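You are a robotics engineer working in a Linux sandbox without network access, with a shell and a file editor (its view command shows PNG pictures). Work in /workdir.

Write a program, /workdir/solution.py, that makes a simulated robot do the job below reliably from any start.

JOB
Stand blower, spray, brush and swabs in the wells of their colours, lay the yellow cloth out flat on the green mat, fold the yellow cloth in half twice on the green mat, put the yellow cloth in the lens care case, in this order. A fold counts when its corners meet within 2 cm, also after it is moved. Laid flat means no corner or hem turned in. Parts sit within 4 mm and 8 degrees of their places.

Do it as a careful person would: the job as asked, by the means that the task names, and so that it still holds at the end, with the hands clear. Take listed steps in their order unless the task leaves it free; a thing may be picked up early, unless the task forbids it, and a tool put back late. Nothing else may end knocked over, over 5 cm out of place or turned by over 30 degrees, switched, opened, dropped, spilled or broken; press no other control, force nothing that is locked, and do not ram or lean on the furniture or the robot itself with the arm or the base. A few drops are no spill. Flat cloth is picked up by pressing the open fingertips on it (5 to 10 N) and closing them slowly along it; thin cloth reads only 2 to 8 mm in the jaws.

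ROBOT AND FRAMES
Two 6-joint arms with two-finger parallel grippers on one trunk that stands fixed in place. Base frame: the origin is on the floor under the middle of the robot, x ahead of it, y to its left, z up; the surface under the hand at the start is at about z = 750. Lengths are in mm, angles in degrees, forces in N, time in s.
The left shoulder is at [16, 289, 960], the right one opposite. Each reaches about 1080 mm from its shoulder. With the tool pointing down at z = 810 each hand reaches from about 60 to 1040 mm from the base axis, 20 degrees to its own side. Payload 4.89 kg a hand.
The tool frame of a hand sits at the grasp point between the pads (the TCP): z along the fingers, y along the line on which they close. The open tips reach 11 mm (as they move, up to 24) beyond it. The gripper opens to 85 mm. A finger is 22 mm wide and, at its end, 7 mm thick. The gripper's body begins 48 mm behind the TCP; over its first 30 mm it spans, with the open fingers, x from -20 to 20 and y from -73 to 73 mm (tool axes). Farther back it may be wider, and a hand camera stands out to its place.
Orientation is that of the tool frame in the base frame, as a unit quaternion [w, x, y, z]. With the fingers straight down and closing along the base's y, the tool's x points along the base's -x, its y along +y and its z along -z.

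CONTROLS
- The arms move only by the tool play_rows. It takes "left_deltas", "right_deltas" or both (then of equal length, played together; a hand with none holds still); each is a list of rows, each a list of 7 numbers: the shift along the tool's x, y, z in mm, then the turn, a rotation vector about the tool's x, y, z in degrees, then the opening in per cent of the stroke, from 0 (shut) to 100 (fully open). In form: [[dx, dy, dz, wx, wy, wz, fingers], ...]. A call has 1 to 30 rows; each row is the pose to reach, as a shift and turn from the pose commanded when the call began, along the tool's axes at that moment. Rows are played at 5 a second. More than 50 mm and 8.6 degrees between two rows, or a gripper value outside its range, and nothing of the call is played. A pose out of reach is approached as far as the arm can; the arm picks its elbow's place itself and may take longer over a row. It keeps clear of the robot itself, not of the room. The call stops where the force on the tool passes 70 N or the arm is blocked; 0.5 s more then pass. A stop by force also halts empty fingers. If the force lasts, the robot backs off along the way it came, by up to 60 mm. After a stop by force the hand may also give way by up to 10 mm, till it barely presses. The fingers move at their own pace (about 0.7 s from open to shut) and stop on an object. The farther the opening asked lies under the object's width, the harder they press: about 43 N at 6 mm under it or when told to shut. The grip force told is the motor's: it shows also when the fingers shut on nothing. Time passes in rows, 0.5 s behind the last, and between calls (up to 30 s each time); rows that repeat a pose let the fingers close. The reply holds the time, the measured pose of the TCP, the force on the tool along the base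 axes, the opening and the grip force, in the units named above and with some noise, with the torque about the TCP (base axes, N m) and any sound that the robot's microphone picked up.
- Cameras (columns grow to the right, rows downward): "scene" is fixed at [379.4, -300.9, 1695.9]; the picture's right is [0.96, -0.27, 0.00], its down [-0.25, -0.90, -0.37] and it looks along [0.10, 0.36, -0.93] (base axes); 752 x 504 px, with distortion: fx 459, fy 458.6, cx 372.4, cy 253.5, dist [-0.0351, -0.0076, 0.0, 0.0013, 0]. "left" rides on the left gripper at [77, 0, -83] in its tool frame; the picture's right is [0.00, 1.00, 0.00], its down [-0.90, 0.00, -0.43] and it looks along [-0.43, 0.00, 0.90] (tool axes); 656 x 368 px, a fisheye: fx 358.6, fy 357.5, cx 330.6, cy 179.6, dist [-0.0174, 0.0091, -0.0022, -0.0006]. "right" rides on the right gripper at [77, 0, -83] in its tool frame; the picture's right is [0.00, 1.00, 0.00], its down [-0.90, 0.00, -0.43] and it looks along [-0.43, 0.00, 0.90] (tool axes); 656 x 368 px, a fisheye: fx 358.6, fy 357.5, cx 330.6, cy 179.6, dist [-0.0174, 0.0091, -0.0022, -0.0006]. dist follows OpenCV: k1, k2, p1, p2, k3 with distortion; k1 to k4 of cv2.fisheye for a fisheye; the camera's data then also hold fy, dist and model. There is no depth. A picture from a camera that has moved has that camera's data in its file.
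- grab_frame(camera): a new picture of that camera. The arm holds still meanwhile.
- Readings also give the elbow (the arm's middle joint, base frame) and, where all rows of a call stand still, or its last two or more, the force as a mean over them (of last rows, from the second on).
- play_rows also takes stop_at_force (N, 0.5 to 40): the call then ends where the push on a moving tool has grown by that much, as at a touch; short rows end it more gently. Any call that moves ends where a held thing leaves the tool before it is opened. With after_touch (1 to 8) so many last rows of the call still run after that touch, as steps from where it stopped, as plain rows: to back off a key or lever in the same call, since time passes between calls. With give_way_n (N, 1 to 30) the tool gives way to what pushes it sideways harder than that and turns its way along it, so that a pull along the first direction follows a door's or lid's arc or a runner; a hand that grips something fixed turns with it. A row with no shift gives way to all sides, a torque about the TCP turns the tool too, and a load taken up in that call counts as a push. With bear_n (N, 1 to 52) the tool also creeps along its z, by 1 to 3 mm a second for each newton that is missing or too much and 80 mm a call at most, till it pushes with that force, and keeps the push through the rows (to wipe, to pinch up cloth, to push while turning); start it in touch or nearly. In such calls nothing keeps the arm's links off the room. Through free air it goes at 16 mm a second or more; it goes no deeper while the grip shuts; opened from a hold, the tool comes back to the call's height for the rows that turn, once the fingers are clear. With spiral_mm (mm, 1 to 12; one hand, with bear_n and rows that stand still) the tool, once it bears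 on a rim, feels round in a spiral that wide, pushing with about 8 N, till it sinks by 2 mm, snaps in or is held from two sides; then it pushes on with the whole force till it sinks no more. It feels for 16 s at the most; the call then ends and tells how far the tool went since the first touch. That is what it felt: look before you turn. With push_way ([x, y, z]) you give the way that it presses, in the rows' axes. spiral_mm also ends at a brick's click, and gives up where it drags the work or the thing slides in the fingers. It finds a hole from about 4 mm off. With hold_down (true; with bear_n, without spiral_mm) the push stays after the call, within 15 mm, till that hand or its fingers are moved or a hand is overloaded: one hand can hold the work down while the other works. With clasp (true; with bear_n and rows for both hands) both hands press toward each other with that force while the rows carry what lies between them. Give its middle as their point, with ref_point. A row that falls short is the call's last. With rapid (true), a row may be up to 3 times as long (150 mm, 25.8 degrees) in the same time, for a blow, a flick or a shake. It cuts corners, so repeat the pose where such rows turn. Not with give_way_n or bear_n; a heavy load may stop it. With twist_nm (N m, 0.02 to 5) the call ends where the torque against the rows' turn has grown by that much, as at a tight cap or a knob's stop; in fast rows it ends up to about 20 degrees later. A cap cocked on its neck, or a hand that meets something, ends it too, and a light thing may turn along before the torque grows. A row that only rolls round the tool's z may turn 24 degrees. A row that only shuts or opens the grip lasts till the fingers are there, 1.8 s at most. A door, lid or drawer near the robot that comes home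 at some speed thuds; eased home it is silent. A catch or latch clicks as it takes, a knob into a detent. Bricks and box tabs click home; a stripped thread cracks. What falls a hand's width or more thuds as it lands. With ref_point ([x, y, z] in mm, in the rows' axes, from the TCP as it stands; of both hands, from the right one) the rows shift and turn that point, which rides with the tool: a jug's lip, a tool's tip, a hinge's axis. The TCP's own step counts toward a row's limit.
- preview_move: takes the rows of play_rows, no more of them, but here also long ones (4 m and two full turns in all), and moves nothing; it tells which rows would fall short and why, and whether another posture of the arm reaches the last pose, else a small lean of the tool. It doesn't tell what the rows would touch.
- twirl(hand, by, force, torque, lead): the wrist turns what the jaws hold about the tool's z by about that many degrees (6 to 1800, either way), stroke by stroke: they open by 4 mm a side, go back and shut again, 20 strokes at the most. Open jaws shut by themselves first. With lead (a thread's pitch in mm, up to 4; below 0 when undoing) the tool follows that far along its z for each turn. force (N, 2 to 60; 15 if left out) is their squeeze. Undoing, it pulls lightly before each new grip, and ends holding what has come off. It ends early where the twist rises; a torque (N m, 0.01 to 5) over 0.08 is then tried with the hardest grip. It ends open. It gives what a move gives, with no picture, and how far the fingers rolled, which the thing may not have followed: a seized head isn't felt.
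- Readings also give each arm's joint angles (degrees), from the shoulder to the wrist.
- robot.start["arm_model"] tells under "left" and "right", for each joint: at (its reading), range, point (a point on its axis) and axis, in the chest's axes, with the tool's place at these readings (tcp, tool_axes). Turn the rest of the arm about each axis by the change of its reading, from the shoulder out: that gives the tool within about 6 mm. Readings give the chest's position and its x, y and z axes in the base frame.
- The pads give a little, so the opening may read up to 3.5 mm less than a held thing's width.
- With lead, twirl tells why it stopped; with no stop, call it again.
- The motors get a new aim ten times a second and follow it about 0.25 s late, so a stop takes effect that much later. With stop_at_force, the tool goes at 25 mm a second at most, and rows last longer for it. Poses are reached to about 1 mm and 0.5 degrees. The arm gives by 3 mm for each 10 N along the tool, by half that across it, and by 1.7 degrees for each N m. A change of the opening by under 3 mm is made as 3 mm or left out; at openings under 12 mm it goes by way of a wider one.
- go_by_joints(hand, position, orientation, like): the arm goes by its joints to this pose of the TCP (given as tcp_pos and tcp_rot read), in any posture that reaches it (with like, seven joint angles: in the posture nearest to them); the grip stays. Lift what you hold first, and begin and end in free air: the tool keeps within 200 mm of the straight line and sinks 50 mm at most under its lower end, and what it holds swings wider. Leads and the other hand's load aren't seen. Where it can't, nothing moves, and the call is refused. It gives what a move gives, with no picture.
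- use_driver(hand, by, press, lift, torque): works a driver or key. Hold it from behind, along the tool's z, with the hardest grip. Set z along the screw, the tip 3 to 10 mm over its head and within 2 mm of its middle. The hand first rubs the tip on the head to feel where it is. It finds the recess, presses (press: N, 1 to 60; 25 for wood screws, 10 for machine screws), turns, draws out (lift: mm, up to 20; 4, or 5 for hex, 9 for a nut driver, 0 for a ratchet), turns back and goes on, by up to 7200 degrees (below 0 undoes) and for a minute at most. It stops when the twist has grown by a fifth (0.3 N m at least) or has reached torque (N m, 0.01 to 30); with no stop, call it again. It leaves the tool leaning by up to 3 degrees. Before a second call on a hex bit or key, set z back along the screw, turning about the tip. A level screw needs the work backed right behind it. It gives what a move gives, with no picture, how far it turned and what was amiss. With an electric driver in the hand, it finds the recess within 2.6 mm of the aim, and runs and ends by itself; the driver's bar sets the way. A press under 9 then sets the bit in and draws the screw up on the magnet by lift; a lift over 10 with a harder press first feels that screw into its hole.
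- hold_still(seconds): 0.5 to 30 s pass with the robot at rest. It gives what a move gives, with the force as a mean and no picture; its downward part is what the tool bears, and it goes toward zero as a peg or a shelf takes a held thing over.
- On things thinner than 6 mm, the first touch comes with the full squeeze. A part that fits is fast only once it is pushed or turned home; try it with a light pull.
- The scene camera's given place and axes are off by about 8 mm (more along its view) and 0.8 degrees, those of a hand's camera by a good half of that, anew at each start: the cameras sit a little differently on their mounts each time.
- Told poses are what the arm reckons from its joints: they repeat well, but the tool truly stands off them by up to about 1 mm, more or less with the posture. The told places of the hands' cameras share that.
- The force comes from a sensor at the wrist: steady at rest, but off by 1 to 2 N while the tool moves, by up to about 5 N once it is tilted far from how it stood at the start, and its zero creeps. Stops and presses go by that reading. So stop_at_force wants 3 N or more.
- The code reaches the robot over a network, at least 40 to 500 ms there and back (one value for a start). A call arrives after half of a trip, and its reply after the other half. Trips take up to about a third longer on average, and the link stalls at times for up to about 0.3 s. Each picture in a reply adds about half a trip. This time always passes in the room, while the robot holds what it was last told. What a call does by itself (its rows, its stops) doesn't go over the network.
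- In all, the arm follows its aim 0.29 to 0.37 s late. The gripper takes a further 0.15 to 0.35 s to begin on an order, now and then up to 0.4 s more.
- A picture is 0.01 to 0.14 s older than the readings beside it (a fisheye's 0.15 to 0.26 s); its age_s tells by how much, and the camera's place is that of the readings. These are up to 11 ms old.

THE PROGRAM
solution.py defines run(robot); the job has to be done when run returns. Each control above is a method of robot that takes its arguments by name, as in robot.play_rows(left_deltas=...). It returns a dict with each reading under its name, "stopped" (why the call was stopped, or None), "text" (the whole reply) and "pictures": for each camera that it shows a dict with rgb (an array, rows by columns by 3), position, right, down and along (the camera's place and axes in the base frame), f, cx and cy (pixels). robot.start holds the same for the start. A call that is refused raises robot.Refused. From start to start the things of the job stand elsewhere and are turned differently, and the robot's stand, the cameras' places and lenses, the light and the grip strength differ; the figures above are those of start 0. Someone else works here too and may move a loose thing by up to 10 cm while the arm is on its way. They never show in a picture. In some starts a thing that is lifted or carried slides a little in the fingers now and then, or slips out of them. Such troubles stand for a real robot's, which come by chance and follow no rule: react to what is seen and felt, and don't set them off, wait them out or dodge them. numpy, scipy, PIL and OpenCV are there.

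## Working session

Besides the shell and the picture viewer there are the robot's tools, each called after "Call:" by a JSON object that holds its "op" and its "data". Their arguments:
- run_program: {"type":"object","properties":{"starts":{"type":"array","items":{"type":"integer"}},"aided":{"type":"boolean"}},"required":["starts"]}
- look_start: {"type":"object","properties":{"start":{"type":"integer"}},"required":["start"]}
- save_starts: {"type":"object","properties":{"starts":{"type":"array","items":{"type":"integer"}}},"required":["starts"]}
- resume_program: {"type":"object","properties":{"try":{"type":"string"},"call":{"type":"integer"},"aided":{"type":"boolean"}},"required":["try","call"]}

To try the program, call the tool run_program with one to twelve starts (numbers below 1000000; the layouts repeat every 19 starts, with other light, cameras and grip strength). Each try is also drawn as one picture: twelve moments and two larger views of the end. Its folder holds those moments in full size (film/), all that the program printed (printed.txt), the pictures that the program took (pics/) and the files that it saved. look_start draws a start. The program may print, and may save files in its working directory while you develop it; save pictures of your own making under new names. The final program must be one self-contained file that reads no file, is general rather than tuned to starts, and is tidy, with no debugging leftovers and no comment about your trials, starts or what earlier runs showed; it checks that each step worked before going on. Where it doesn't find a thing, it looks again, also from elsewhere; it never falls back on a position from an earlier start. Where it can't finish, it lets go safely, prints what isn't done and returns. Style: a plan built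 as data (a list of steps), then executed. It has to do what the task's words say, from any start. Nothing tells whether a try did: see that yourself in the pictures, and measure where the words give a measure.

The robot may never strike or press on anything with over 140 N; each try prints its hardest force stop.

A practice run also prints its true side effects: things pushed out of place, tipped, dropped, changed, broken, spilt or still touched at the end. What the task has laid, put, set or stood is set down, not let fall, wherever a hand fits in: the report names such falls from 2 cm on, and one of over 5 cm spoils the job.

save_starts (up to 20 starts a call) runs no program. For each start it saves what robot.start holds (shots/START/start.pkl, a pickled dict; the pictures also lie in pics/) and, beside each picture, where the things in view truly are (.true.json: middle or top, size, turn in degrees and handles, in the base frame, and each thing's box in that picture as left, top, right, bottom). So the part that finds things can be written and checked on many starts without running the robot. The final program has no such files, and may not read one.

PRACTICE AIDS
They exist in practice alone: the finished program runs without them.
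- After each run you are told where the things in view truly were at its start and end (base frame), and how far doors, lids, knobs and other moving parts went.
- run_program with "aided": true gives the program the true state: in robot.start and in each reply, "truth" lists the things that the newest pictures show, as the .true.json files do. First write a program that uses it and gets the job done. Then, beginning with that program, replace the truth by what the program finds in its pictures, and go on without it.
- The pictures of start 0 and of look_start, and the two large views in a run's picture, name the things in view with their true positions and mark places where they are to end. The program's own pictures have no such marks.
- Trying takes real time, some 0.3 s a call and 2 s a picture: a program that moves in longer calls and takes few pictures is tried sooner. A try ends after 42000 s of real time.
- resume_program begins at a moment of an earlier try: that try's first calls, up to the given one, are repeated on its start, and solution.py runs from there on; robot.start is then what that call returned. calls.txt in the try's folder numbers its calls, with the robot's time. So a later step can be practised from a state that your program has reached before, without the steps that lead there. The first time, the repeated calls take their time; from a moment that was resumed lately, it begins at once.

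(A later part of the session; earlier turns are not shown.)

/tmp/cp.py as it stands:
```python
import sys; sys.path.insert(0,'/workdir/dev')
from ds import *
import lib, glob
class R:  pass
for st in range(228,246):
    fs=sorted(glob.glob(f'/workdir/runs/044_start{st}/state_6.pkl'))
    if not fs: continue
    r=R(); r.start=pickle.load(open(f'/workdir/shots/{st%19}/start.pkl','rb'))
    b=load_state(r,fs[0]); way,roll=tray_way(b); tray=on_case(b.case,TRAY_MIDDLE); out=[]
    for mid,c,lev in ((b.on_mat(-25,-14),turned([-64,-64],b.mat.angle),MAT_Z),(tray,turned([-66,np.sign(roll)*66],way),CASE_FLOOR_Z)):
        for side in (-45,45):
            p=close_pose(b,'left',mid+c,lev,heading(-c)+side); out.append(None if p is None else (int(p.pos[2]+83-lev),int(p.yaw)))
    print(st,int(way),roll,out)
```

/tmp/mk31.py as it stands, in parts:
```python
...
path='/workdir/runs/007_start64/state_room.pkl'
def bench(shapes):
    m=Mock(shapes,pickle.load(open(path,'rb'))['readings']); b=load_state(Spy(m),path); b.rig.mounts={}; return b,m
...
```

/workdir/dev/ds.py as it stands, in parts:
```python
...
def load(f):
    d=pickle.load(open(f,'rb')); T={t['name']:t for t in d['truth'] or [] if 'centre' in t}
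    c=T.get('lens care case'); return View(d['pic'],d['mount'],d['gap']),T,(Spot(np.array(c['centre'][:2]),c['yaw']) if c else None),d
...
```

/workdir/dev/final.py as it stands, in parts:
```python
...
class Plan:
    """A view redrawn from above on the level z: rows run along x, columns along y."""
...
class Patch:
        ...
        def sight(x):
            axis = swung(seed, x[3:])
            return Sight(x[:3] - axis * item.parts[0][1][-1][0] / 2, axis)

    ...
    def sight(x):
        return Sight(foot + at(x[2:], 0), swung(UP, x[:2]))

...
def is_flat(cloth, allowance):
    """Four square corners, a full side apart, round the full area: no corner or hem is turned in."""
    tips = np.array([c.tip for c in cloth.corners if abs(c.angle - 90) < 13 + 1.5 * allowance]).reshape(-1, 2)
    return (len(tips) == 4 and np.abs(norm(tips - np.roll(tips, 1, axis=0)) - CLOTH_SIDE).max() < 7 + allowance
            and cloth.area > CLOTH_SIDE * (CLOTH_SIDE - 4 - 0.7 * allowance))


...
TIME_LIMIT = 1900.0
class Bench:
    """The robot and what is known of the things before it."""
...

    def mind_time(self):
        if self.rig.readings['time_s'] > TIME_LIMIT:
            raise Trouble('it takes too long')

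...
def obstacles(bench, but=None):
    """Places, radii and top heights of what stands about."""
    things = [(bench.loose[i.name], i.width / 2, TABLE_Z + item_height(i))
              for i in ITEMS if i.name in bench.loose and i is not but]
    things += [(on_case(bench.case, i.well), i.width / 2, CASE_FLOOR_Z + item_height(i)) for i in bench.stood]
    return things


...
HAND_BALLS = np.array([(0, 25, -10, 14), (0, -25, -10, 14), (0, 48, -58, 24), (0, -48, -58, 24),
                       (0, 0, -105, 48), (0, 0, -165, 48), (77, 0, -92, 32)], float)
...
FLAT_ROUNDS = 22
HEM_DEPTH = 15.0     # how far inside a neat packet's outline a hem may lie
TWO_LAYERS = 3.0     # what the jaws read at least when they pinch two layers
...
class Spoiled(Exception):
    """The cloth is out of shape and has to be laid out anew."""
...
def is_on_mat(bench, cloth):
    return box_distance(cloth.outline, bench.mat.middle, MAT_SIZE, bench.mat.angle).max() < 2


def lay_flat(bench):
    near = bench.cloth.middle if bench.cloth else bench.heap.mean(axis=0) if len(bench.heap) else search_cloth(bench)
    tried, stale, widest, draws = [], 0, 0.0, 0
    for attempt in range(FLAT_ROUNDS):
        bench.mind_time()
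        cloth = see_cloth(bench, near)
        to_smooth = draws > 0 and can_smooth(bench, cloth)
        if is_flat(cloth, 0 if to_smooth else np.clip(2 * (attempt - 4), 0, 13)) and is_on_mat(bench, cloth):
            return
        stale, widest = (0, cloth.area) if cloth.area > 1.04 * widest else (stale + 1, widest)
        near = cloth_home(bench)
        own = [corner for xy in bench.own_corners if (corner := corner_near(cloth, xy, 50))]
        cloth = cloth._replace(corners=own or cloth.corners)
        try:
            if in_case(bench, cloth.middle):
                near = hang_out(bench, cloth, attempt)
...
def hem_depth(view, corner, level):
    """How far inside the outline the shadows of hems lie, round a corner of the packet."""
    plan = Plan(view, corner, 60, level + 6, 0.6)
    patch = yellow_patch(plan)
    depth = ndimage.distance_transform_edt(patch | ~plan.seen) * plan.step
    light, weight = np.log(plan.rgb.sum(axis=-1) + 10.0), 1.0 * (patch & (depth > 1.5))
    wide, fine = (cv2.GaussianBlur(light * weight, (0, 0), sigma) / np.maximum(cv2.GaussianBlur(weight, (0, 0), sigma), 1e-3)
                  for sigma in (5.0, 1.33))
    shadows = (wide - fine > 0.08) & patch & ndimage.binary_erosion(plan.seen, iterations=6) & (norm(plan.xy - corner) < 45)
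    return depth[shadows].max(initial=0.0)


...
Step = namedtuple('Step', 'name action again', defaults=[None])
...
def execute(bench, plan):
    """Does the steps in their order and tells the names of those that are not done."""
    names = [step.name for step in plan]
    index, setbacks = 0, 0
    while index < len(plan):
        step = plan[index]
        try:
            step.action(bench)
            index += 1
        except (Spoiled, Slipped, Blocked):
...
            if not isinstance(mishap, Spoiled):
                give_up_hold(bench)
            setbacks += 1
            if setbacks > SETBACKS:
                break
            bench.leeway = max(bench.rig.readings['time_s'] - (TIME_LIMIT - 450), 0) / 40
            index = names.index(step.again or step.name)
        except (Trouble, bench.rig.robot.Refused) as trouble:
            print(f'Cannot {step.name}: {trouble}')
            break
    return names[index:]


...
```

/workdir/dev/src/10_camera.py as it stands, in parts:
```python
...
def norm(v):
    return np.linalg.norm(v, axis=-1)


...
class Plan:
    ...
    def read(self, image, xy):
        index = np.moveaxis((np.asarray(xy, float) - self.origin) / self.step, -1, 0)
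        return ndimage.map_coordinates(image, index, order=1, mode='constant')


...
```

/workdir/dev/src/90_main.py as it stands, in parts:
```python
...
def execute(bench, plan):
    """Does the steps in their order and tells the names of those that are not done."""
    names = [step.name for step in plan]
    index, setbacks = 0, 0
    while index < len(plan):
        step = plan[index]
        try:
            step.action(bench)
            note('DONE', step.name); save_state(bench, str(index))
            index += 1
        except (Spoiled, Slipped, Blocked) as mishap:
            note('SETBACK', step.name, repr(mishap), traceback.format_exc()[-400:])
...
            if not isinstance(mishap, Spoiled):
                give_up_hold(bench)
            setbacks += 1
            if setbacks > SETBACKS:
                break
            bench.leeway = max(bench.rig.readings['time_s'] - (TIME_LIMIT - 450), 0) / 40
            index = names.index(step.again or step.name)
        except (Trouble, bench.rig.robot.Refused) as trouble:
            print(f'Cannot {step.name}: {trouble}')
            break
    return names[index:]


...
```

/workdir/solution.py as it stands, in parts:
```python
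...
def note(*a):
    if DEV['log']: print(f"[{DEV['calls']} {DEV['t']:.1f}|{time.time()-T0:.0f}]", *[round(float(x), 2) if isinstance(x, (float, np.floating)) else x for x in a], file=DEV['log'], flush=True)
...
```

View /tmp/m.jpg

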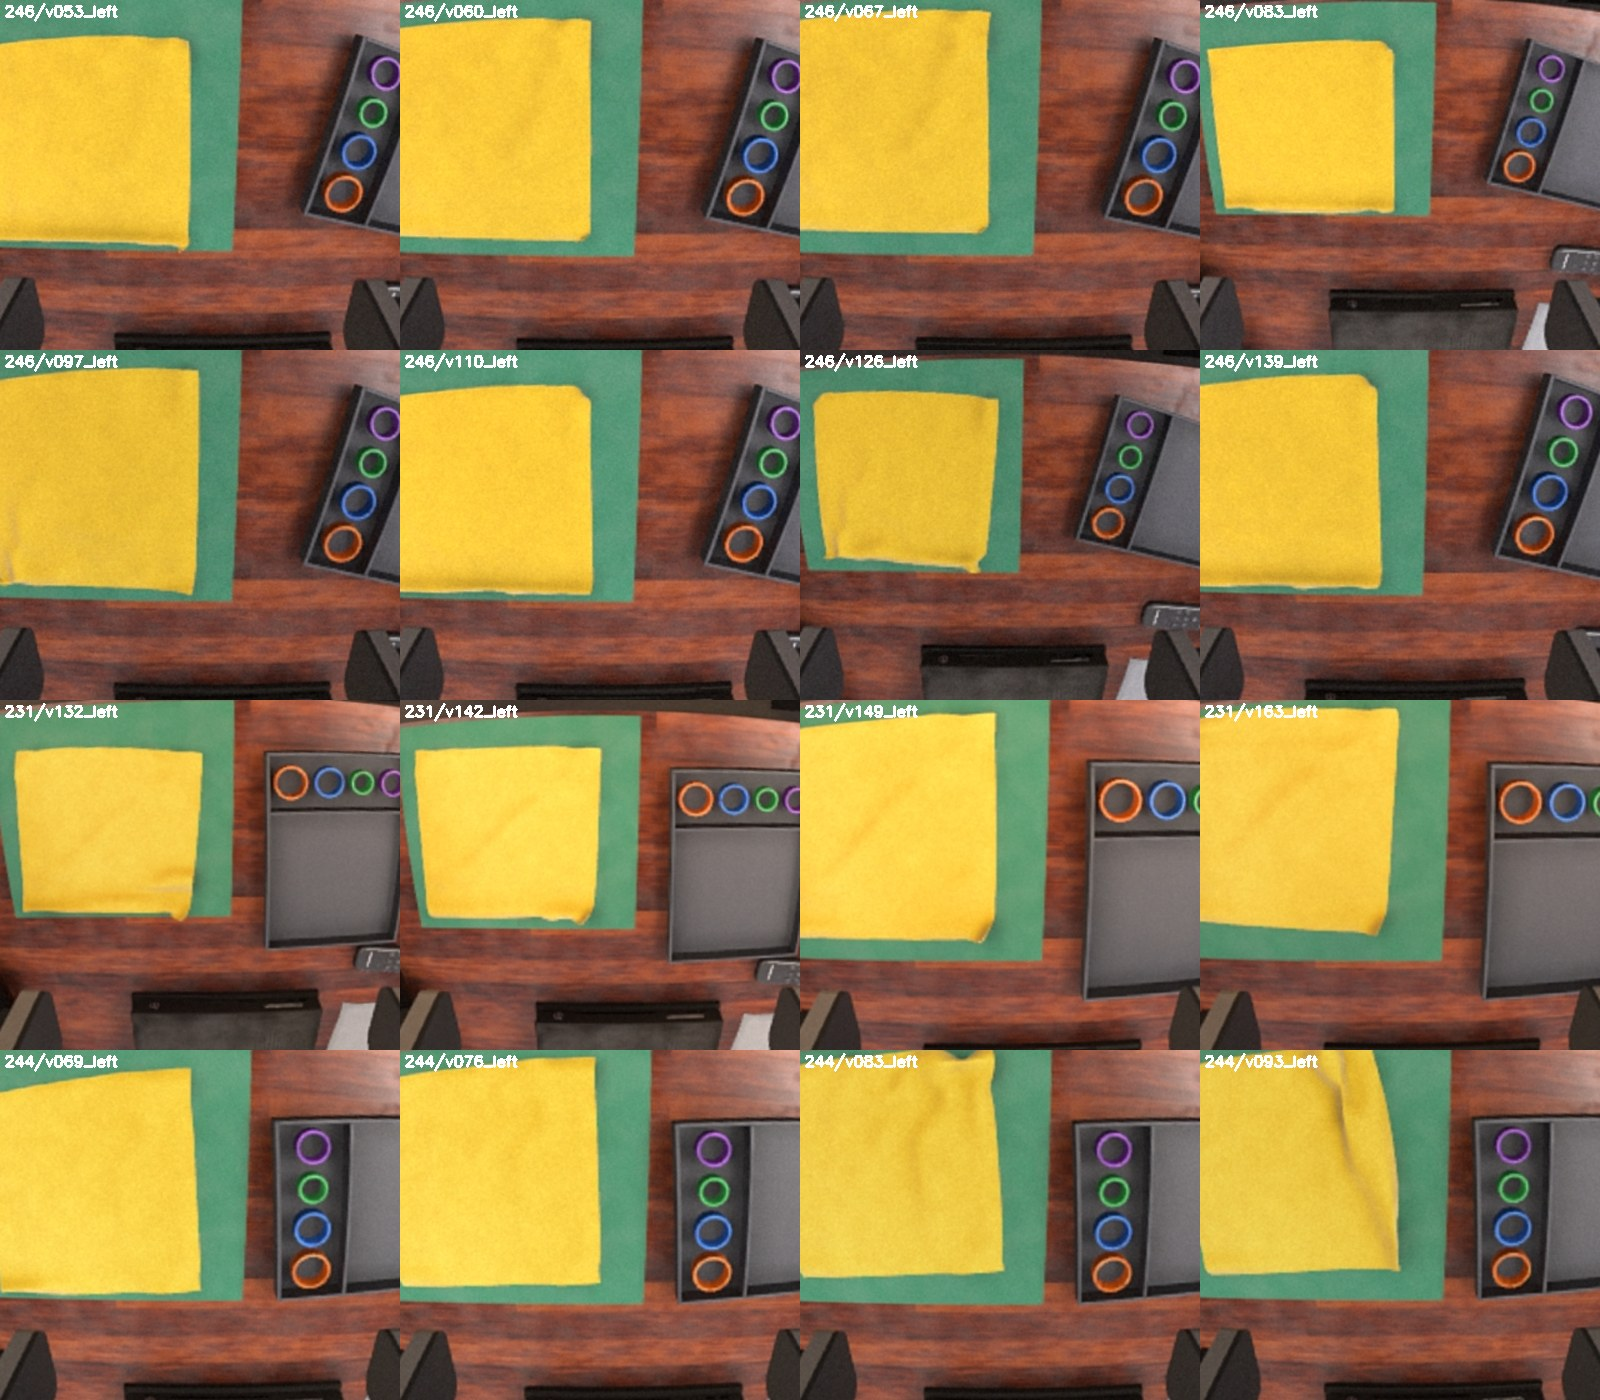

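```bash
cd /workdir; grep "outline\|DRAW" runs/045_start244/log.txt | sed -n 5,12p | cut -c1-220; python3 - <<'E'
import re,glob,numpy as np
# all looks at nearly flat cloth: outline-side misfit against truth
for lg in sorted(glob.glob('/workdir/runs/04[45]*/log.txt')):
    L=open(lg).read().split('\n')
    for i,l in enumerate(L):
        m=re.search(r'outline area ([\d.]+) .* (\[\(.*\)\])',l)
        if m and float(m[1])>0.975:
            cs=eval(m[2]); t=re.search(r'open ([\d.]+) top ([\d.]+) sides (\[.*\])',L[i-1])
            if len(cs)!=4 or not t: continue
            tips=np.array([c[0] for c in cs]); sd=np.linalg.norm(tips-np.roll(tips,1,0),axis=1)
            nxt=next((k for x in L[i+1:i+4] for k in ('DRAW','hems','DONE','STATE','MIDDLES') if k in x),'')
            print(lg[14:26],l[:5],'a',m[1],'side',int(np.abs(sd-246).max()),'ang',max(abs(c[1]-90) for c in cs),'rise',max(c[2] for c in cs),'| open',t[1],'top',int(float(t[2])-752),'min side',int(min(eval(t[3]))),nxt)
E
```

```text
[70 173.1|1194] outline area 0.99 [709.93  -7.45] [249.47 247.49] 2.5 [([597, -135], 95, 0.8, 1), ([831, -121], 95, 1.3, 2), ([826, 118], 97, 0.5, 2), ([580, 111], 85, 1.4, 0)]
[70 173.1|1194] DRAW left [580.34 111.35] [-18.49   6.66]
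[70 173.1|1194] DRAW right [ 597.81 -135.09] [-28.    7.1]
[77 185.7|1261] outline area 1.0 [692.75  -5.06] [248.98 246.14] 1.38 [([574, -129], 92, 0.6, 1), ([818, -121], 96, 1.2, 0), ([812, 117], 96, 0.5, 3), ([566, 114], 86, 1.9, 1)]
[77 185.7|1261] DRAW left [566.39 114.62] [-14.    3.4]
[77 185.7|1261] DRAW right [ 575.   -129.95] [-14.     1.96]
[84 197.2|1324] outline area 0.97 [680.51  -2.77] [245.79 243.95] 2.2 [([562, -124], 90, 1.3, 1), ([805, -117], 96, 0.9, 1), ([796, 121], 94, 1.0, 2), ([557, 109], 61, 2.7, 3)]
[94 225.1|1505] outline area 0.93 [682.49  -2.38] [249.81 236.5 ] 3.45 [([565, -126], 90, 0.5, 1), ([807, -109], 96, 1.4, 1), ([799, 116], 85, 4.1, 6), ([551, 90], 90, 1.0, 3)]
044_start228 [128  a 1.02 side 2 ang 3 rise 0.8 | open 1.0 top 9 min side 242 DONE
044_start229 [133  a 1.01 side 2 ang 4 rise 0.9 | open 1.0 top 8 min side 243 DONE
044_start229 [223  a 1.01 side 3 ang 3 rise 0.8 | open 1.0 top 9 min side 243 DONE
044_start229 [384  a 1.0 side 4 ang 9 rise 1.0 | open 0.99 top 11 min side 242 DONE
044_start231 [270  a 1.01 side 2 ang 7 rise 1.5 | open 1.0 top 11 min side 242 DONE
044_start233 [154  a 1.0 side 2 ang 9 rise 1.5 | open 1.0 top 7 min side 244 DONE
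044_start234 [167  a 1.01 side 1 ang 8 rise 1.2 | open 1.0 top 6 min side 243 DONE
044_start237 [178  a 1.01 side 3 ang 13 rise 1.6 | open 1.0 top 11 min side 242 DRAW
044_start237 [185  a 1.02 side 1 ang 11 rise 1.8 | open 1.0 top 11 min side 242 DONE
044_start237 [273  a 1.02 side 2 ang 8 rise 1.8 | open 1.0 top 14 min side 238 DONE
044_start237 [375  a 0.99 side 7 ang 6 rise 1.8 | open 0.99 top 9 min side 240 DONE
044_start238 [163  a 0.99 side 16 ang 15 rise 1.2 | open 0.98 top 15 min side 226 DRAW
044_start238 [170  a 1.02 side 3 ang 10 rise 0.6 | open 1.0 top 5 min side 242 DONE
044_start238 [286  a 1.0 side 7 ang 10 rise 1.4 | open 0.98 top 15 min side 239 DONE
044_start238 [388  a 0.99 side 6 ang 13 rise 1.1 | open 0.98 top 16 min side 235 DONE
044_start239 [307  a 0.98 side 57 ang 24 rise 2.7 | open 0.98 top 18 min side 184 DRAW
044_start239 [314  a 0.99 side 54 ang 24 rise 2.9 | open 1.0 top 20 min side 189 hems
044_start239 [337  a 1.02 side 3 ang 10 rise 1.0 | open 0.99 top 10 min side 244 DONE
044_start240 [143  a 1.02 side 6 ang 12 rise 1.3 | open 1.0 top 9 min side 243 DONE
044_start241 [166  a 1.01 side 6 ang 9 rise 2.4 | open 0.99 top 17 min side 237 DONE
044_start241 [275  a 1.01 side 4 ang 11 rise 1.5 | open 1.0 top 11 min side 240 DONE
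044_start244 [144  a 0.98 side 13 ang 10 rise 2.0 | open 0.98 top 14 min side 233 DRAW
044_start244 [151  a 0.98 side 14 ang 11 rise 1.5 | open 0.98 top 20 min side 229 hems
044_start244 [187  a 0.98 side 7 ang 2 rise 2.7 | open 0.99 top 12 min side 237 DRAW
044_start244 [194  a 1.0 side 8 ang 2 rise 2.6 | open 1.0 top 12 min side 237 DONE
044_start245 [170  a 1.01 side 4 ang 19 rise 1.5 | open 1.0 top 10 min side 237 DRAW
044_start245 [177  a 1.02 side 4 ang 19 rise 1.2 | open 1.0 top 10 min side 236 DONE
044_start245 [279  a 1.01 side 4 ang 17 rise 2.4 | open 1.0 top 15 min side 234 DRAW
044_start245 [286  a 1.01 side 8 ang 21 rise 2.6 | open 1.0 top 15 min side 234 hems
044_start245 [302  a 0.98 side 23 ang 19 rise 1.9 | open 0.96 top 17 min side 222 hems
044_start245 [319  a 1.01 side 3 ang 8 rise 1.5 | open 0.99 top 10 min side 240 DONE
045_start229 [89 2 a 1.0 side 2 ang 7 rise 0.8 | open 1.0 top 8 min side 241 STATE
045_start230 [109  a 0.99 side 4 ang 5 rise 1.9 | open 1.0 top 8 min side 243 STATE
045_start231 [143  a 0.98 side 17 ang 14 rise 2.8 | open 0.97 top 26 min side 226 DRAW
045_start231 [150  a 1.0 side 17 ang 20 rise 3.1 | open 0.99 top 24 min side 227 hems
045_start231 [164  a 0.98 side 23 ang 20 rise 2.7 | open 0.98 top 22 min side 226 
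045_start231 [170  a 0.98 side 24 ang 24 rise 2.8 | open 0.98 top 22 min side 226 hems
045_start232 [61 1 a 1.01 side 5 ang 6 rise 1.7 | open 1.0 top 12 min side 237 STATE
045_start235 [65 1 a 0.98 side 6 ang 9 rise 1.3 | open 0.99 top 15 min side 238 DRAW
045_start235 [88 1 a 0.99 side 19 ang 6 rise 1.0 | open 1.0 top 15 min side 228 DRAW
045_start235 [95 2 a 1.0 side 15 ang 4 rise 1.1 | open 1.0 top 10 min side 238 DRAW
045_start235 [102  a 1.0 side 7 ang 7 rise 1.3 | open 1.0 top 10 min side 238 STATE
045_start236 [69 1 a 1.01 side 3 ang 1 rise 1.7 | open 1.0 top 9 min side 242 STATE
045_start239 [60 1 a 1.0 side 11 ang 6 rise 1.1 | open 0.99 top 17 min side 228 DRAW
045_start239 [67 1 a 1.02 side 3 ang 8 rise 0.9 | open 1.0 top 6 min side 242 STATE
045_start241 [79 1 a 1.0 side 2 ang 5 rise 1.3 | open 0.99 top 9 min side 241 STATE
045_start242 [96 2 a 0.98 side 8 ang 14 rise 2.6 | open 0.97 top 15 min side 231 DRAW
045_start242 [103  a 1.01 side 3 ang 6 rise 1.0 | open 1.0 top 12 min side 241 STATE
045_start243 [54 1 a 0.98 side 9 ang 7 rise 2.2 | open 0.98 top 16 min side 230 DRAW
045_start243 [61 1 a 1.01 side 2 ang 10 rise 1.5 | open 1.0 top 9 min side 242 STATE
045_start244 [70 1 a 0.99 side 11 ang 7 rise 1.4 | open 0.99 top 14 min side 233 DRAW
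045_start244 [77 1 a 1.0 side 7 ang 6 rise 1.9 | open 1.0 top 7 min side 241 DRAW
045_start244 [114  a 1.01 side 2 ang 3 rise 1.2 | open 1.0 top 7 min side 244 STATE
045_start246 [61 1 a 1.0 side 9 ang 5 rise 1.1 | open 0.99 top 13 min side 234 DRAW
045_start246 [68 1 a 1.0 side 9 ang 5 rise 1.3 | open 1.0 top 13 min side 235 hems
045_start246 [84 2 a 0.98 side 16 ang 20 rise 1.8 | open 0.99 top 16 min side 224 hems
045_start246 [98 2 a 0.99 side 13 ang 22 rise 1.6 | open 0.99 top 15 min side 226 hems
```

```bash
cd /workdir/dev; python3 - <<'E'
p='src/50_cloth.py'; s=open(p).read()
def rep(a,b):
    global s
    assert s.count(a)==1,(a,s.count(a)); s=s.replace(a,b)
rep("HEM_DEPTH = 15.0","HEM_DEPTH = 17.0")
rep("Plan(view, corner, 60, level + 6, 0.6)","Plan(view, corner, 95, level + 6, 0.6)")
rep("wide - fine > 0.08","wide - fine > 0.05"); rep("norm(plan.xy - corner) < 45","norm(plan.xy - corner) < 80")
rep("if is_flat(cloth, 0 if to_smooth else np.clip(2 * (attempt - 4), 0, 13)) and is_on_mat(bench, cloth):",
    "allowance = 1.5 * (2 - draws) if to_smooth else np.clip(2 * (attempt - 3), 0, 13)\n        if is_flat(cloth, allowance) and is_on_mat(bench, cloth):")
open(p,'w').write(s)
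E
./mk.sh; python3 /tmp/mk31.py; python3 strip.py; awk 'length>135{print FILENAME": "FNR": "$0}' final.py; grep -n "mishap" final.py
```

```text
done lay_flat 88; done fold_once 36; done fold_again 62; done pack 54; hang ok
undefined {'mishap'}
unused set()
long lines [(1087, 137), (1972, 136)] semicolons ['Lengths are in mm, angles in degrees, forces in N; places are in the base frame.', "    print('Not done: ' + '; '.join(undone) if undone else 'The job is done.')"]
2305 lines
final.py: 1087:     return min((np.min(np.hypot(np.maximum(norm(balls[:, :2] - place) - radius, 0), np.maximum(balls[:, 2] - top, 0)) - HAND_BALLS[:, 3])
final.py: 1972:         hidden = any(((norm(sight[:, :2] - place) < radius + 8) & (sight[:, 2] < top)).any() for place, radius, top in obstacles(bench))
1348:    """After a mishap: opens the hands where they are and draws them back, up and apart."""
2282:            print(f'Setback at "{step.name}": {mishap}')
2283:            if not isinstance(mishap, Spoiled):
```

```bash
cd /workdir/dev; sed -n 150,392p src/40_items.py
```

```text
def hand_room(bench, pose):
    """The room between a hand in any pose and the things that stand about."""
    balls = pose.pos + rotation(pose).apply(HAND_BALLS[:, :3])
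    return min((np.min(np.hypot(np.maximum(norm(balls[:, :2] - place) - radius, 0), np.maximum(balls[:, 2] - top, 0)) - HAND_BALLS[:, 3])
                for place, radius, top in obstacles(bench)), default=100.0)


def grasp_yaw(bench, hand, item, place, liked):
    def merit(yaw):
        tips = place + np.outer([-1, 1], unit(yaw + 90)) * (item.width / 2 + 16)
        cloth = min(norm(bench.heap[:, None] - tips).min(initial=30.0), 30)
        return min(hand_clearance(bench, place, yaw, item), 25) + 0.4 * cloth - 0.02 * abs(yaw - liked)
    return max(bench.rig.bearing(hand, place) + np.arange(-140, 141, 10), key=merit)


def carry_path(bench, item, start, goal):
    """Poses that take an item from one pose to another, as low as the things on the way allow."""
    count = int(max(norm(goal.pos[:2] - start.pos[:2]) / 15, 1)) + 1
    poses = [between(start, goal, share) for share in np.linspace(0, 1, count + 1)]
    xy = np.array([pose.pos[:2] for pose in poses])
    foot = np.full(len(xy), MAT_Z + 12)
    foot[box_distance(xy, bench.case.middle, CASE_SIZE, bench.case.angle) < 45] = CASE_TOP_Z + 14
    if len(bench.heap):
        foot[norm(xy[:, None] - bench.heap).min(axis=1) < item.width / 2 + 12] = TABLE_Z + 70
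    for place, radius, top in obstacles(bench, item):
        for k, pose in enumerate(poses):
            if norm(xy[k] - place) < radius + item.width / 2 + 8 or \
                    box_distance(place, xy[k], (30, item.width + 24), pose.yaw) < radius + 4:
                foot[k] = max(foot[k], top + 10)
            elif box_distance(place, xy[k], (40, 140), pose.yaw) < radius + 6:
                foot[k] = max(foot[k], top - item.grip_height - 5)
    foot = ndimage.maximum_filter1d(foot, 3)
    foot = np.max(foot - 15 * np.abs(np.arange(len(xy))[:, None] - np.arange(len(xy))), axis=1)
    lifted = [pose._replace(pos=at(pose.pos, z + item.grip_height)) for pose, z in zip(poses, foot)]
    bends = [k for k in range(len(xy)) if k in (0, len(xy) - 1) or abs(foot[k - 1] - 2 * foot[k] + foot[k + 1]) > 1]
    return [lifted[k] for k in bends] + [goal]


def holds(rig, hand, item):
    return -4.5 < rig.width(hand) - item.width < 7


def backed(pose, length):
    """A pose drawn back along its fingers."""
    return pose._replace(pos=pose.pos - rotation(pose).apply([0, 0, length]))


def seize(bench, hand, item, grip):
    """Goes on to a grip and shuts the fingers on an item; False if they meet something or miss it."""
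    rig = bench.rig
    if not rig.go(hand, grip, step=5, stop_at_force=5):
        rig.go(hand, grip._replace(gap=item.width + 6), grip._replace(gap=item.width - 7), hold=1)
        if holds(rig, hand, item):
            bench.loose.pop(item.name, None)
            bench.busy = hand
            return True
    rig.go(hand, rig.changed(hand, gap=grip.gap), backed(grip, 70))
    return False


def let_go(bench, hand, item):
    """Opens the fingers round an item and draws them clear of it."""
    rig, bench.busy = bench.rig, None
    loose = rig.changed(hand, gap=min(item.width + 24, 60))
    rig.go(hand, loose, hold=2)
    rig.go(hand, backed(loose, item_height(item) - item.grip_height + 35), step=15)


def put_down(bench, hand, item):
    """Lowers the held item till it touches, and lets go."""
    bench.rig.go(hand, bench.rig.changed(hand, -45), step=4, stop_at_force=4)
    let_go(bench, hand, item)


def set_down(bench, hand, item):
    """Stands the held item on a free place of the mat; it may hang lower in the fingers than it was taken."""
    rig, place = bench.rig, free_spot(bench, item)
    above = rig.changed(hand, pos=at(place, MAT_Z + item.grip_height + 10))
    rig.go(hand, *[pose._replace(pos=pose.pos + 25 * UP) for pose in carry_path(bench, item, rig.aim[hand], above)], step=30)
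    put_down(bench, hand, item)
    bench.loose[item.name] = place


def room_at(bench, item, xy):
    """How far a place is from the other things."""
    return min(*[norm(xy - place) - radius for place, radius, _ in obstacles(bench, item)],
               box_distance(xy, bench.case.middle, CASE_SIZE, bench.case.angle) + 20,
               norm(bench.heap - xy).min(initial=200.0) + 20)


def mat_places(bench):
    return [bench.on_mat(x - 10, y - 20) for x, y in grid((80, 20), (100, 20))]


def free_spot(bench, item):
    """A place on the mat, clear of other things, that both hands reach."""
    places = [xy for xy in mat_places(bench) if all(bench.rig.reaches(h, Pose(at(xy, CLEAR_Z), 0.0, OPEN), 25) for h in HANDS)]
    return max(places, key=lambda xy: min(room_at(bench, item, xy), 95) - 0.05 * norm(xy - bench.on_mat(-40, -60)))


def nearest_hand(bench, xy):
    return min(HANDS, key=lambda hand: norm(xy - bench.rig.shoulder[hand][:2]))


def tug_cloth_off(bench, hand, item):
    """Draws the cloth a little away from an item that it touches."""
    rig, place = bench.rig, bench.loose[item.name]
    view = bench.look(hand, camera_over(place, 1030, rig.yaws(hand, place, heading(bench.heap.mean(axis=0) - place), 360)[0], 12))
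    plan = Plan(view, place, 150, TABLE_Z + 25, 2.0)
    yellow = ndimage.binary_opening(is_colour(plan.rgb, 'yellow'), np.ones((3, 3)))
    note('cloth gap', norm(plan.xy[yellow] - place).min(initial=99.0) - item.width / 2)
    if norm(plan.xy[yellow] - place).min(initial=99.0) > item.width / 2 + 8:
        return
    inner = plan.xy[ndimage.binary_erosion(yellow, iterations=7)]
    for xy in sorted(inner, key=lambda xy: abs(norm(xy - place) - 55))[:400:10]:
        end = xy + unit(heading(bench.heap.mean(axis=0) - place)) * 45
        for yaw in rig.yaws(hand, xy, heading(place - xy), 45):
            if all(hand_clearance(bench, p, yaw) > 12 and rig.reaches(hand, Pose(at(p, CLEAR_Z), yaw, 0.0)) for p in (xy, end)):
                if pinch(rig, {hand: Pose(at(xy, CLEAR_Z), yaw, 40.0)}):
                    rig.go(hand, rig.changed(hand, pos=at(end, rig.aim[hand].pos[2] + 10)), step=8)
                    release(rig, [hand], 44)
                return


def pick_item(bench, hand, item, liked_yaw):
    """Takes an upright item from the table; False if it is not standing where it was last seen, or is missed."""
    rig = bench.rig
    gap = item.width + 24
    if norm(bench.heap - bench.loose[item.name]).min(initial=99.0) < item.width / 2 + 25:
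        tug_cloth_off(bench, hand, item)
    place, height = bench.loose[item.name], CLEAR_Z
    for _ in range(5):
        yaw = grasp_yaw(bench, hand, item, place, liked_yaw) if height == CLEAR_Z else rig.aim[hand].yaw
        pose = Pose(at(place, height), yaw, gap)
        if not rig.reaches(hand, pose):
            return False
        rig.go(hand, *(rig.over(hand, pose, CLEAR_Z) if height == CLEAR_Z else [pose]), hold=2)
        view = rig.view(hand)
        seen = find_item([view], item, place, 130, exclude=lambda xy: in_case(bench, xy))
        if seen is None or norm(seen - place) < 15 and not stands_at(view, item, at(seen, TABLE_Z), bench.case, 8):
            break
        shift, place = norm(seen - place), seen
        bench.loose[item.name] = place
        if height < CLEAR_Z and shift < 4:
            rig.go(hand, pose._replace(pos=at(place, height)))
            if seize(bench, hand, item, rig.changed(hand, pos=at(place, TABLE_Z + item.grip_height))):
                return True
            break
        height = CLEAR_Z if shift > 15 else TABLE_Z + item_height(item) + tip_reach(gap) + 8
    del bench.loose[item.name]
    return False


def well_poses(bench, hand, item):
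    """Where the hand holds an item to look at its well, and where the item then stands in it."""
    well = on_case(bench.case, item.well)
    for yaw in (*bench.rig.yaws(hand, well, bench.case.angle + 180, 360), *bench.rig.yaws(hand, well, bench.case.angle, 360)):
        across = unit(bench.case.angle + 90)
        looking = Pose(at(well - 45 * across, CASE_TOP_Z + 18 + item.grip_height), yaw, item.width - 7)
        seated = looking._replace(pos=at(well, CASE_FLOOR_Z + item.grip_height))
        if all(bench.rig.reaches(hand, p._replace(pos=at(p.pos, CLEAR_Z + 20))) for p in (looking, seated)):
            return looking, seated
    return None


def lower_into(rig, hand, mouth):
    """Lowers an item from 9 mm over its well, feeling round the rim if it catches; True once it is in."""
    def depth():
        return mouth.pos[2] - 9 - rig.pos(hand)[2]

    rig.go(hand, mouth._replace(pos=at(mouth.pos, rig.aim[hand].pos[2])), mouth, step=15, hold=1)
    rig.go(hand, mouth._replace(pos=mouth.pos - [0, 0, 38]), step=3, stop_at_force=5)
    caught = depth()
    note('depth', caught)
    if caught > 11:
        return True
    rig.go(hand, rig.aim[hand], hold=2, bear_n=9, spiral_mm=5)
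    note('spiral', depth(), rig.pos(hand) - mouth.pos)
    return depth() > min(caught + 9, 11)


def put_in_well(bench, hand, item, allowance):
    """Stands the held item in its well; False if it had to be put down elsewhere."""
    rig = bench.rig
    empty = [i for i in ITEMS if i not in bench.stood]
    for _ in range(3):
        poses = well_poses(bench, hand, item)
        if poses is None:
            break
        looking, seated = poses
        rig.go(hand, *carry_path(bench, item, rig.aim[hand], looking), step=35, hold=2)
        view = rig.view(hand)
        slide = slid_by(view, item, rig.pos(hand) - item.grip_height * UP, bench.case, allowance)
        if slide is None:
            break
        case = find_well(view, bench.case, item, empty)
        if case is None:
            rig.go(hand, rig.changed(hand, 170), hold=2)
            locate_case(bench, hand, rig.view(hand))
            continue
        bench.case = case
        height = WELL_TOP_Z + 9 + item.grip_height + max(slide - 2, 0)
        if lower_into(rig, hand, seated._replace(pos=at(on_case(case, item.well), height))):
            let_go(bench, hand, item)
            return True
        rig.go(hand, rig.changed(hand, 30), step=15)
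        break
    set_down(bench, hand, item)
    return False


def stands_in_well(bench, hand, item):
    """Looks at a well from its side, and from another side if that shows something amiss."""
    rig = bench.rig
    for side in (-1, 1):
        well = on_case(bench.case, item.well)
        pose = camera_over(well + unit(bench.case.angle + 90) * side * 120, 1010,
                           rig.yaws(hand, well, bench.case.angle)[0], 50)
        view = bench.look(hand, bench.within_reach(hand, pose))
        case = locate_case(bench, hand, view)
        if stands_at(view, item, at(on_case(case, item.well), CASE_FLOOR_Z), case, 6.5):
            return True
    return False


def stand_item(bench, item):
    rig = bench.rig
    for attempt in range(ITEM_TRIES):
        bench.mind_time()
        try:
            if item.name not in bench.loose and not set_upright(bench, item):
                continue
            above = Pose(at(bench.loose[item.name], CLEAR_Z), 0.0, OPEN)
            takers = [hand for hand in HANDS[::-1] if rig.reaches(hand, above, 20)]
            if not takers:
                raise Trouble(f'the {item.name} is out of reach')
            hand = next((h for h in takers if well_poses(bench, h, item)), takers[0])
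            bench.park(other(hand))
            poses = well_poses(bench, hand, item)
            if (pick_item(bench, hand, item, poses[0].yaw if poses else rig.aim[hand].yaw)
                    and put_in_well(bench, hand, item, 0.06 * min(attempt, 4))):
                before, stands = bench.case, stands_in_well(bench, hand, item)
                bench.case_drift += at(bench.case.middle - before.middle, wrap(bench.case.angle - before.angle))
```

```bash
cd /workdir/dev; cat strip.py; cat mock.py
```

```text
"""src/*.py -> a tidy solution without the logging calls."""
import ast, glob, re, sys, builtins
src = ''.join(open(f).read() for f in sorted(glob.glob('/workdir/dev/src/*.py')))
DEBUG = {'note', 'note_cloth', 'ct', 'spy', 'peer', 'save_state'}
def is_debug(n):
    if isinstance(n, ast.Expr) and isinstance(n.value, ast.Call) and getattr(n.value.func, 'id', None) in DEBUG: return True
    return isinstance(n, ast.Assign) and getattr(n.targets[0], 'id', None) == 'pressed'
lines = src.split('\n'); assert src.isascii()
for n in sorted((n for n in ast.walk(ast.parse(src)) if is_debug(n)), key=lambda n: (-n.lineno, -n.col_offset)):
    head, tail = lines[n.lineno - 1][:n.col_offset], lines[n.end_lineno - 1][n.end_col_offset:]
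    if head.endswith('; '): head = head[:-2]
    elif tail.startswith('; '): tail = tail[2:]
    lines[n.lineno - 1:n.end_lineno] = [head + tail] if (head + tail).strip() else []
out = '\n'.join(lines)
out = re.sub(r'except (\([^)]*\)) as mishap:\n(?!\s+if not isinstance)', r'except \1:\n', out)
tree = ast.parse(out)
stored = {n.id for n in ast.walk(tree) if isinstance(n, ast.Name) and isinstance(n.ctx, ast.Store)}
stored |= {n.name for n in ast.walk(tree) if isinstance(n, (ast.FunctionDef, ast.ClassDef, ast.ExceptHandler))}
stored |= {n.arg for n in ast.walk(tree) if isinstance(n, ast.arg)}
stored |= {a.asname or a.name for n in ast.walk(tree) if isinstance(n, (ast.Import, ast.ImportFrom)) for a in n.names}
loaded = {n.id for n in ast.walk(tree) if isinstance(n, ast.Name) and isinstance(n.ctx, ast.Load)}
attrs = {n.attr for n in ast.walk(tree) if isinstance(n, ast.Attribute)}
print('undefined', loaded - stored - set(dir(builtins)))
print('unused', stored - loaded - attrs - {'_', None, '__init__', 'run'})
for f in ast.walk(tree):
    if isinstance(f, ast.FunctionDef):
        st = {n.id for n in ast.walk(f) if isinstance(n, ast.Name) and isinstance(n.ctx, ast.Store)} | {a.arg for a in f.args.args}
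        ld = {n.id for n in ast.walk(f) if isinstance(n, ast.Name) and isinstance(n.ctx, ast.Load)}
        if st - ld - {'_', 'self'}: print('unused in', f.name, st - ld - {'_', 'self'})
print('long lines', [(k + 1, len(l)) for k, l in enumerate(out.split('\n')) if len(l) > 135], 'semicolons', [l for l in out.split('\n') if '; ' in l and '"' not in l and '#' not in l])
open(sys.argv[1] if len(sys.argv) > 1 else '/workdir/dev/final.py', 'w').write(out)
print(len(out.split('\n')), 'lines')
import sys, os; sys.path.insert(0,'/workdir'); sys.path.insert(0,'/workdir/dev')
os.makedirs('/tmp/mock_start%s'%(sys.argv[1] if len(sys.argv)>1 else 0),exist_ok=True); os.chdir('/tmp/mock_start%s'%(sys.argv[1] if len(sys.argv)>1 else 0))
import lib; from lib import *
st=pickle.load(open('/workdir/shots/7/start.pkl','rb'))
CAM=np.array([[0,1,0],[-.9026,0,-.4305],[-.4305,0,.9026]]).T
class Mock:
    class Refused(Exception): pass
    def __init__(s,shapes,readings):
        s.start={**st,**readings}; s.r={k:v for k,v in s.start.items() if k!='pictures'}; s.shapes=shapes; s.t=0; s.held=False
    def pose(s,h):
        w,x,y,z=s.r[h+'_tcp_rot']; return np.array(s.r[h+'_tcp_pos'],float),Rot.from_quat([x,y,z,w])
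    def play_rows(s,**k):
        stopped=None
        for h in HANDS:
            rows=k.get(h+'_deltas')
            if not rows: continue
            assert 1<=len(rows)<=30
            p,R=s.pose(h); last=(np.zeros(3),Rot.identity())
            if 'stop_at_force' in k: rows=rows[:max(len(rows)//5,1)]; stopped='touch'
            for r in rows:
                q=Rot.from_rotvec(r[3:6],degrees=True)
                assert norm(r[:3]-last[0])<=50 and np.degrees((last[1].inv()*q).magnitude())<=8.6,(r,last)
                last=(np.array(r[:3]),q)
            p=p+R.apply(last[0]); R=R*last[1]; g=rows[-1][6]*.85
            if 'bear_n' in k: p[2]=777
            if p[2]<772: print('LOW',h,p)
            if g==0: s.held=True
            if g>0 and s.held and s.r[h+'_width']<3: s.held=False; s.shapes=s.shapes[1:] or s.shapes
            x,y,z,w=R.as_quat(); s.r.update({h+'_tcp_pos':p.tolist(),h+'_tcp_rot':[w,x,y,z],h+'_width':max(g,2.)})
        s.t+=len(k.get("left_deltas") or k["right_deltas"])*.2+.7
        return {**s.r,'stopped':stopped,'text':'','time_s':s.t}
    def grab_frame(s,camera):
        pic=dict(st['pictures'][camera])
        if camera!='scene':
            p,R=s.pose(camera); pic['position']=p+R.apply([77,0,-83]); A=R.as_matrix()@CAM
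            pic['right'],pic['down'],pic['along']=A.T
        v=View(pic); H,W=v.rgb.shape[:2]; px=np.stack(np.meshgrid(np.arange(W),np.arange(H)),-1).reshape(-1,2)
        xy=v.on_level(px,754); im=np.zeros((H*W,3),np.uint8)+[110,50,35]
        im[box_distance(xy,[544,10],MAT_SIZE)<0]=[70,140,95]
        poly=s.shapes[0]
        if s.held and len(s.shapes)==3: poly=box_corners([545,55],[124,150],2)
        im=im.reshape(H,W,3).astype(np.uint8)
        if len(poly)==4: poly=np.concatenate([np.linspace(a,b,30) for a,b in zip(poly,np.roll(poly,-1,0))])
        uv=v.project(np.column_stack([poly,np.full(len(poly),754)])); uv=uv[uv[:,0]>-999]
        if len(uv): cv2.fillPoly(im,[np.int32(uv*16)],(230,185,50),shift=4)
        pic['rgb']=im
        return {'pictures':{camera:pic},'time_s':s.t}
def rec(n):
    d=pickle.load(open(f'/workdir/runs/{n}_right.pkl','rb')); t=[x for x in d['truth'] if x['name']=='yellow cloth'][0]; m=[x for x in d['truth'] if x['name']=='green mat'][0]
    return find_cloth([View(d['pic'],d['mount'])],t['centre'][:2]).outline[::2]-m['top'][:2]+[544,10]
if __name__=='__main__':
    shapes=[rec('007_start64/v106'),rec('007_start64/v117'),rec('007_start49/v161'),rec('007_start73/v178'),rec('007_start64/v137')+[0,20],box_corners([545,5],[124,246],2),box_corners([545,66],[128,130],2),box_corners([550,290],[128,130],-19)]
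    path='/workdir/runs/007_start64/state_room.pkl'
    b=load_state(Spy(Mock(shapes,pickle.load(open(path,'rb'))['readings'])),path); b.rig.mounts={}
    lib.locate_case=lambda bench,hand,view=None: bench.case
    for f in (lay_flat,fold_once,fold_again,pack): f(b); print('done',f.__name__,DEV['t'])
    hang_out(b,b.cloth,0); b.cloth=see_cloth(b,b.cloth.middle); give_up_hold(b); print(search_cloth(b))
```

```bash
cd /workdir/dev; python3 - <<'E'
p='strip.py'; s=open(p).read()
s=s.replace(r"as mishap:\n(?!\s+if not isinstance)", r"as mishap:\n(?=\s+give_up_hold)")
open(p,'w').write(s)
def rep(a,b):
    global s
    assert s.count(a)==1,(a,s.count(a)); s=s.replace(a,b)
p='src/40_items.py'; s=open(p).read()
rep("""    return min((np.min(np.hypot(np.maximum(norm(balls[:, :2] - place) - radius, 0), np.maximum(balls[:, 2] - top, 0)) - HAND_BALLS[:, 3])
                for place, radius, top in obstacles(bench)), default=100.0)
""","""    rooms = [np.hypot(np.maximum(norm(balls[:, :2] - place) - radius, 0), np.maximum(balls[:, 2] - top, 0)) - HAND_BALLS[:, 3]
             for place, radius, top in obstacles(bench)]
    return np.min(rooms, initial=100.0)
""")
rep("""    def mind_time(self):
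        if self.rig.readings['time_s'] > TIME_LIMIT:""","""    def now(self):
        return self.rig.readings['time_s']

    def mind_time(self):
        if self.now() > TIME_LIMIT:""")
open(p,'w').write(s)
p='src/50_cloth.py'; s=open(p).read()
rep("""any(((norm(sight[:, :2] - place) < radius + 8) & (sight[:, 2] < top)).any() for place, radius, top in obstacles(bench))""",
"""any(((norm(sight[:, :2] - place) < radius + 8) & (sight[:, 2] < top)).any()
                     for place, radius, top in obstacles(bench))""")
open(p,'w').write(s)
p='src/90_main.py'; s=open(p).read()
rep("bench.rig.readings['time_s'] - (","bench.now() - (")
rep("            note('DONE', step.name)","            print(f'{bench.now():.0f} s, done: {step.name}')\n            note('DONE', step.name)")
rep("""print(f'Setback at "{step.name}": {mishap}')""","""print(f'{bench.now():.0f} s, setback: {step.name}: {mishap}')""")
open(p,'w').write(s)
E
./mk.sh; python3 /tmp/mk31.py; python3 /tmp/cp.py | head -3; python3 strip.py; cp final.py ../solution.py; cp -r src src_046; cd ..; head -24 solution.py; tail -62 solution.py; python3 - <<'E'
import sys; sys.path.insert(0,'/workdir')
import solution as S, pickle
class R:
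    class Refused(Exception): pass
    start=pickle.load(open('/workdir/shots/7/start.pkl','rb'))
b=S.Bench(R()); n=[0]
def f(b):
    n[0]+=1
    if n[0]<3: raise S.Spoiled('x')
print(S.execute(b,[S.Step('a',lambda b:0),S.Step('b',f,'a')]))
E
```

```text
done lay_flat 88; done fold_once 36; done fold_again 62; done pack 54; hang ok
228 0 -90 [(135, 0), (135, 90), (135, 0), (135, 89)]
229 68 -90 [(135, 0), (135, 90), (135, 68), (135, 142)]
231 92 -90 [(135, 0), (135, 89), (135, 92), (135, -148)]
undefined set()
unused set()
long lines [] semicolons ['Lengths are in mm, angles in degrees, forces in N; places are in the base frame.', "    print('Not done: ' + '; '.join(undone) if undone else 'The job is done.')"]
2311 lines
"""Stands four lens care items in their wells, spreads and folds the cloth, and packs it.

Lengths are in mm, angles in degrees, forces in N; places are in the base frame.
"""
import contextlib
import functools
import itertools
import re
from collections import namedtuple

import cv2
import numpy as np
from scipy import ndimage
from scipy.optimize import least_squares, minimize
from scipy.spatial.transform import Rotation as Rot

HANDS = ('left', 'right')
TABLE_Z = 750.0
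MAT_Z = 752.0


class Trouble(Exception):
    """A step cannot be finished."""

    case = locate_case(bench, 'left', view)
    bench.cloth = packet = find_cloth([view], tray, CASE_FLOOR_Z) or see_cloth(bench, tray)
    inside = box_distance(packet.outline, on_case(case, TRAY_MIDDLE), TRAY_SIZE, case.angle).max() < 0
    if not (inside and is_packet(packet, bench.leeway + 10)):
        raise Spoiled('the cloth does not lie folded in the tray')


# ---------------------------------------------------------------- the plan

# again: the step to go back to when this one finds the cloth out of shape.
Step = namedtuple('Step', 'name action again', defaults=[None])
MAKE_ROOM = 'make room on the mat'
PLAN = [
    Step('look over the table', survey),
    *[Step(f'stand the {item.name} in its well', functools.partial(stand_item, item=item)) for item in ITEMS],
    Step(MAKE_ROOM, make_room),
    Step('check the items before the cloth', check_items),
    Step('lay the cloth out flat', lay_flat, MAKE_ROOM),
    Step('fold the cloth in half', fold_once, MAKE_ROOM),
    Step('fold the cloth in half again', fold_again, MAKE_ROOM),
    Step('put the cloth in the case', pack, MAKE_ROOM),
    Step('put the case back in its place', case_back),
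    Step('check the items', check_items),
    Step('check the cloth', check_packed, MAKE_ROOM),
]
SETBACKS = 9


def execute(bench, plan):
    """Does the steps in their order and tells the names of those that are not done."""
    names = [step.name for step in plan]
    index, setbacks = 0, 0
    while index < len(plan):
        step = plan[index]
        try:
            step.action(bench)
            print(f'{bench.now():.0f} s, done: {step.name}')
            index += 1
        except (Spoiled, Slipped, Blocked) as mishap:
            print(f'{bench.now():.0f} s, setback: {step.name}: {mishap}')
            if not isinstance(mishap, Spoiled):
                give_up_hold(bench)
            setbacks += 1
            if setbacks > SETBACKS:
                break
            bench.leeway = max(bench.now() - (TIME_LIMIT - 450), 0) / 40
            index = names.index(step.again or step.name)
        except (Trouble, bench.rig.robot.Refused) as trouble:
            print(f'Cannot {step.name}: {trouble}')
            break
    return names[index:]


def run(robot):
    bench = Bench(robot)
    undone = execute(bench, PLAN)
    with contextlib.suppress(Trouble, Slipped, Blocked, robot.Refused):
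        if undone:
            give_up_hold(bench)
            case_back(bench)
        bench.park(*HANDS)
    print('Not done: ' + '; '.join(undone) if undone else 'The job is done.')
0 s, done: a
0 s, setback: b: x
0 s, done: a
0 s, setback: b: x
0 s, done: a
0 s, done: b
[]
```

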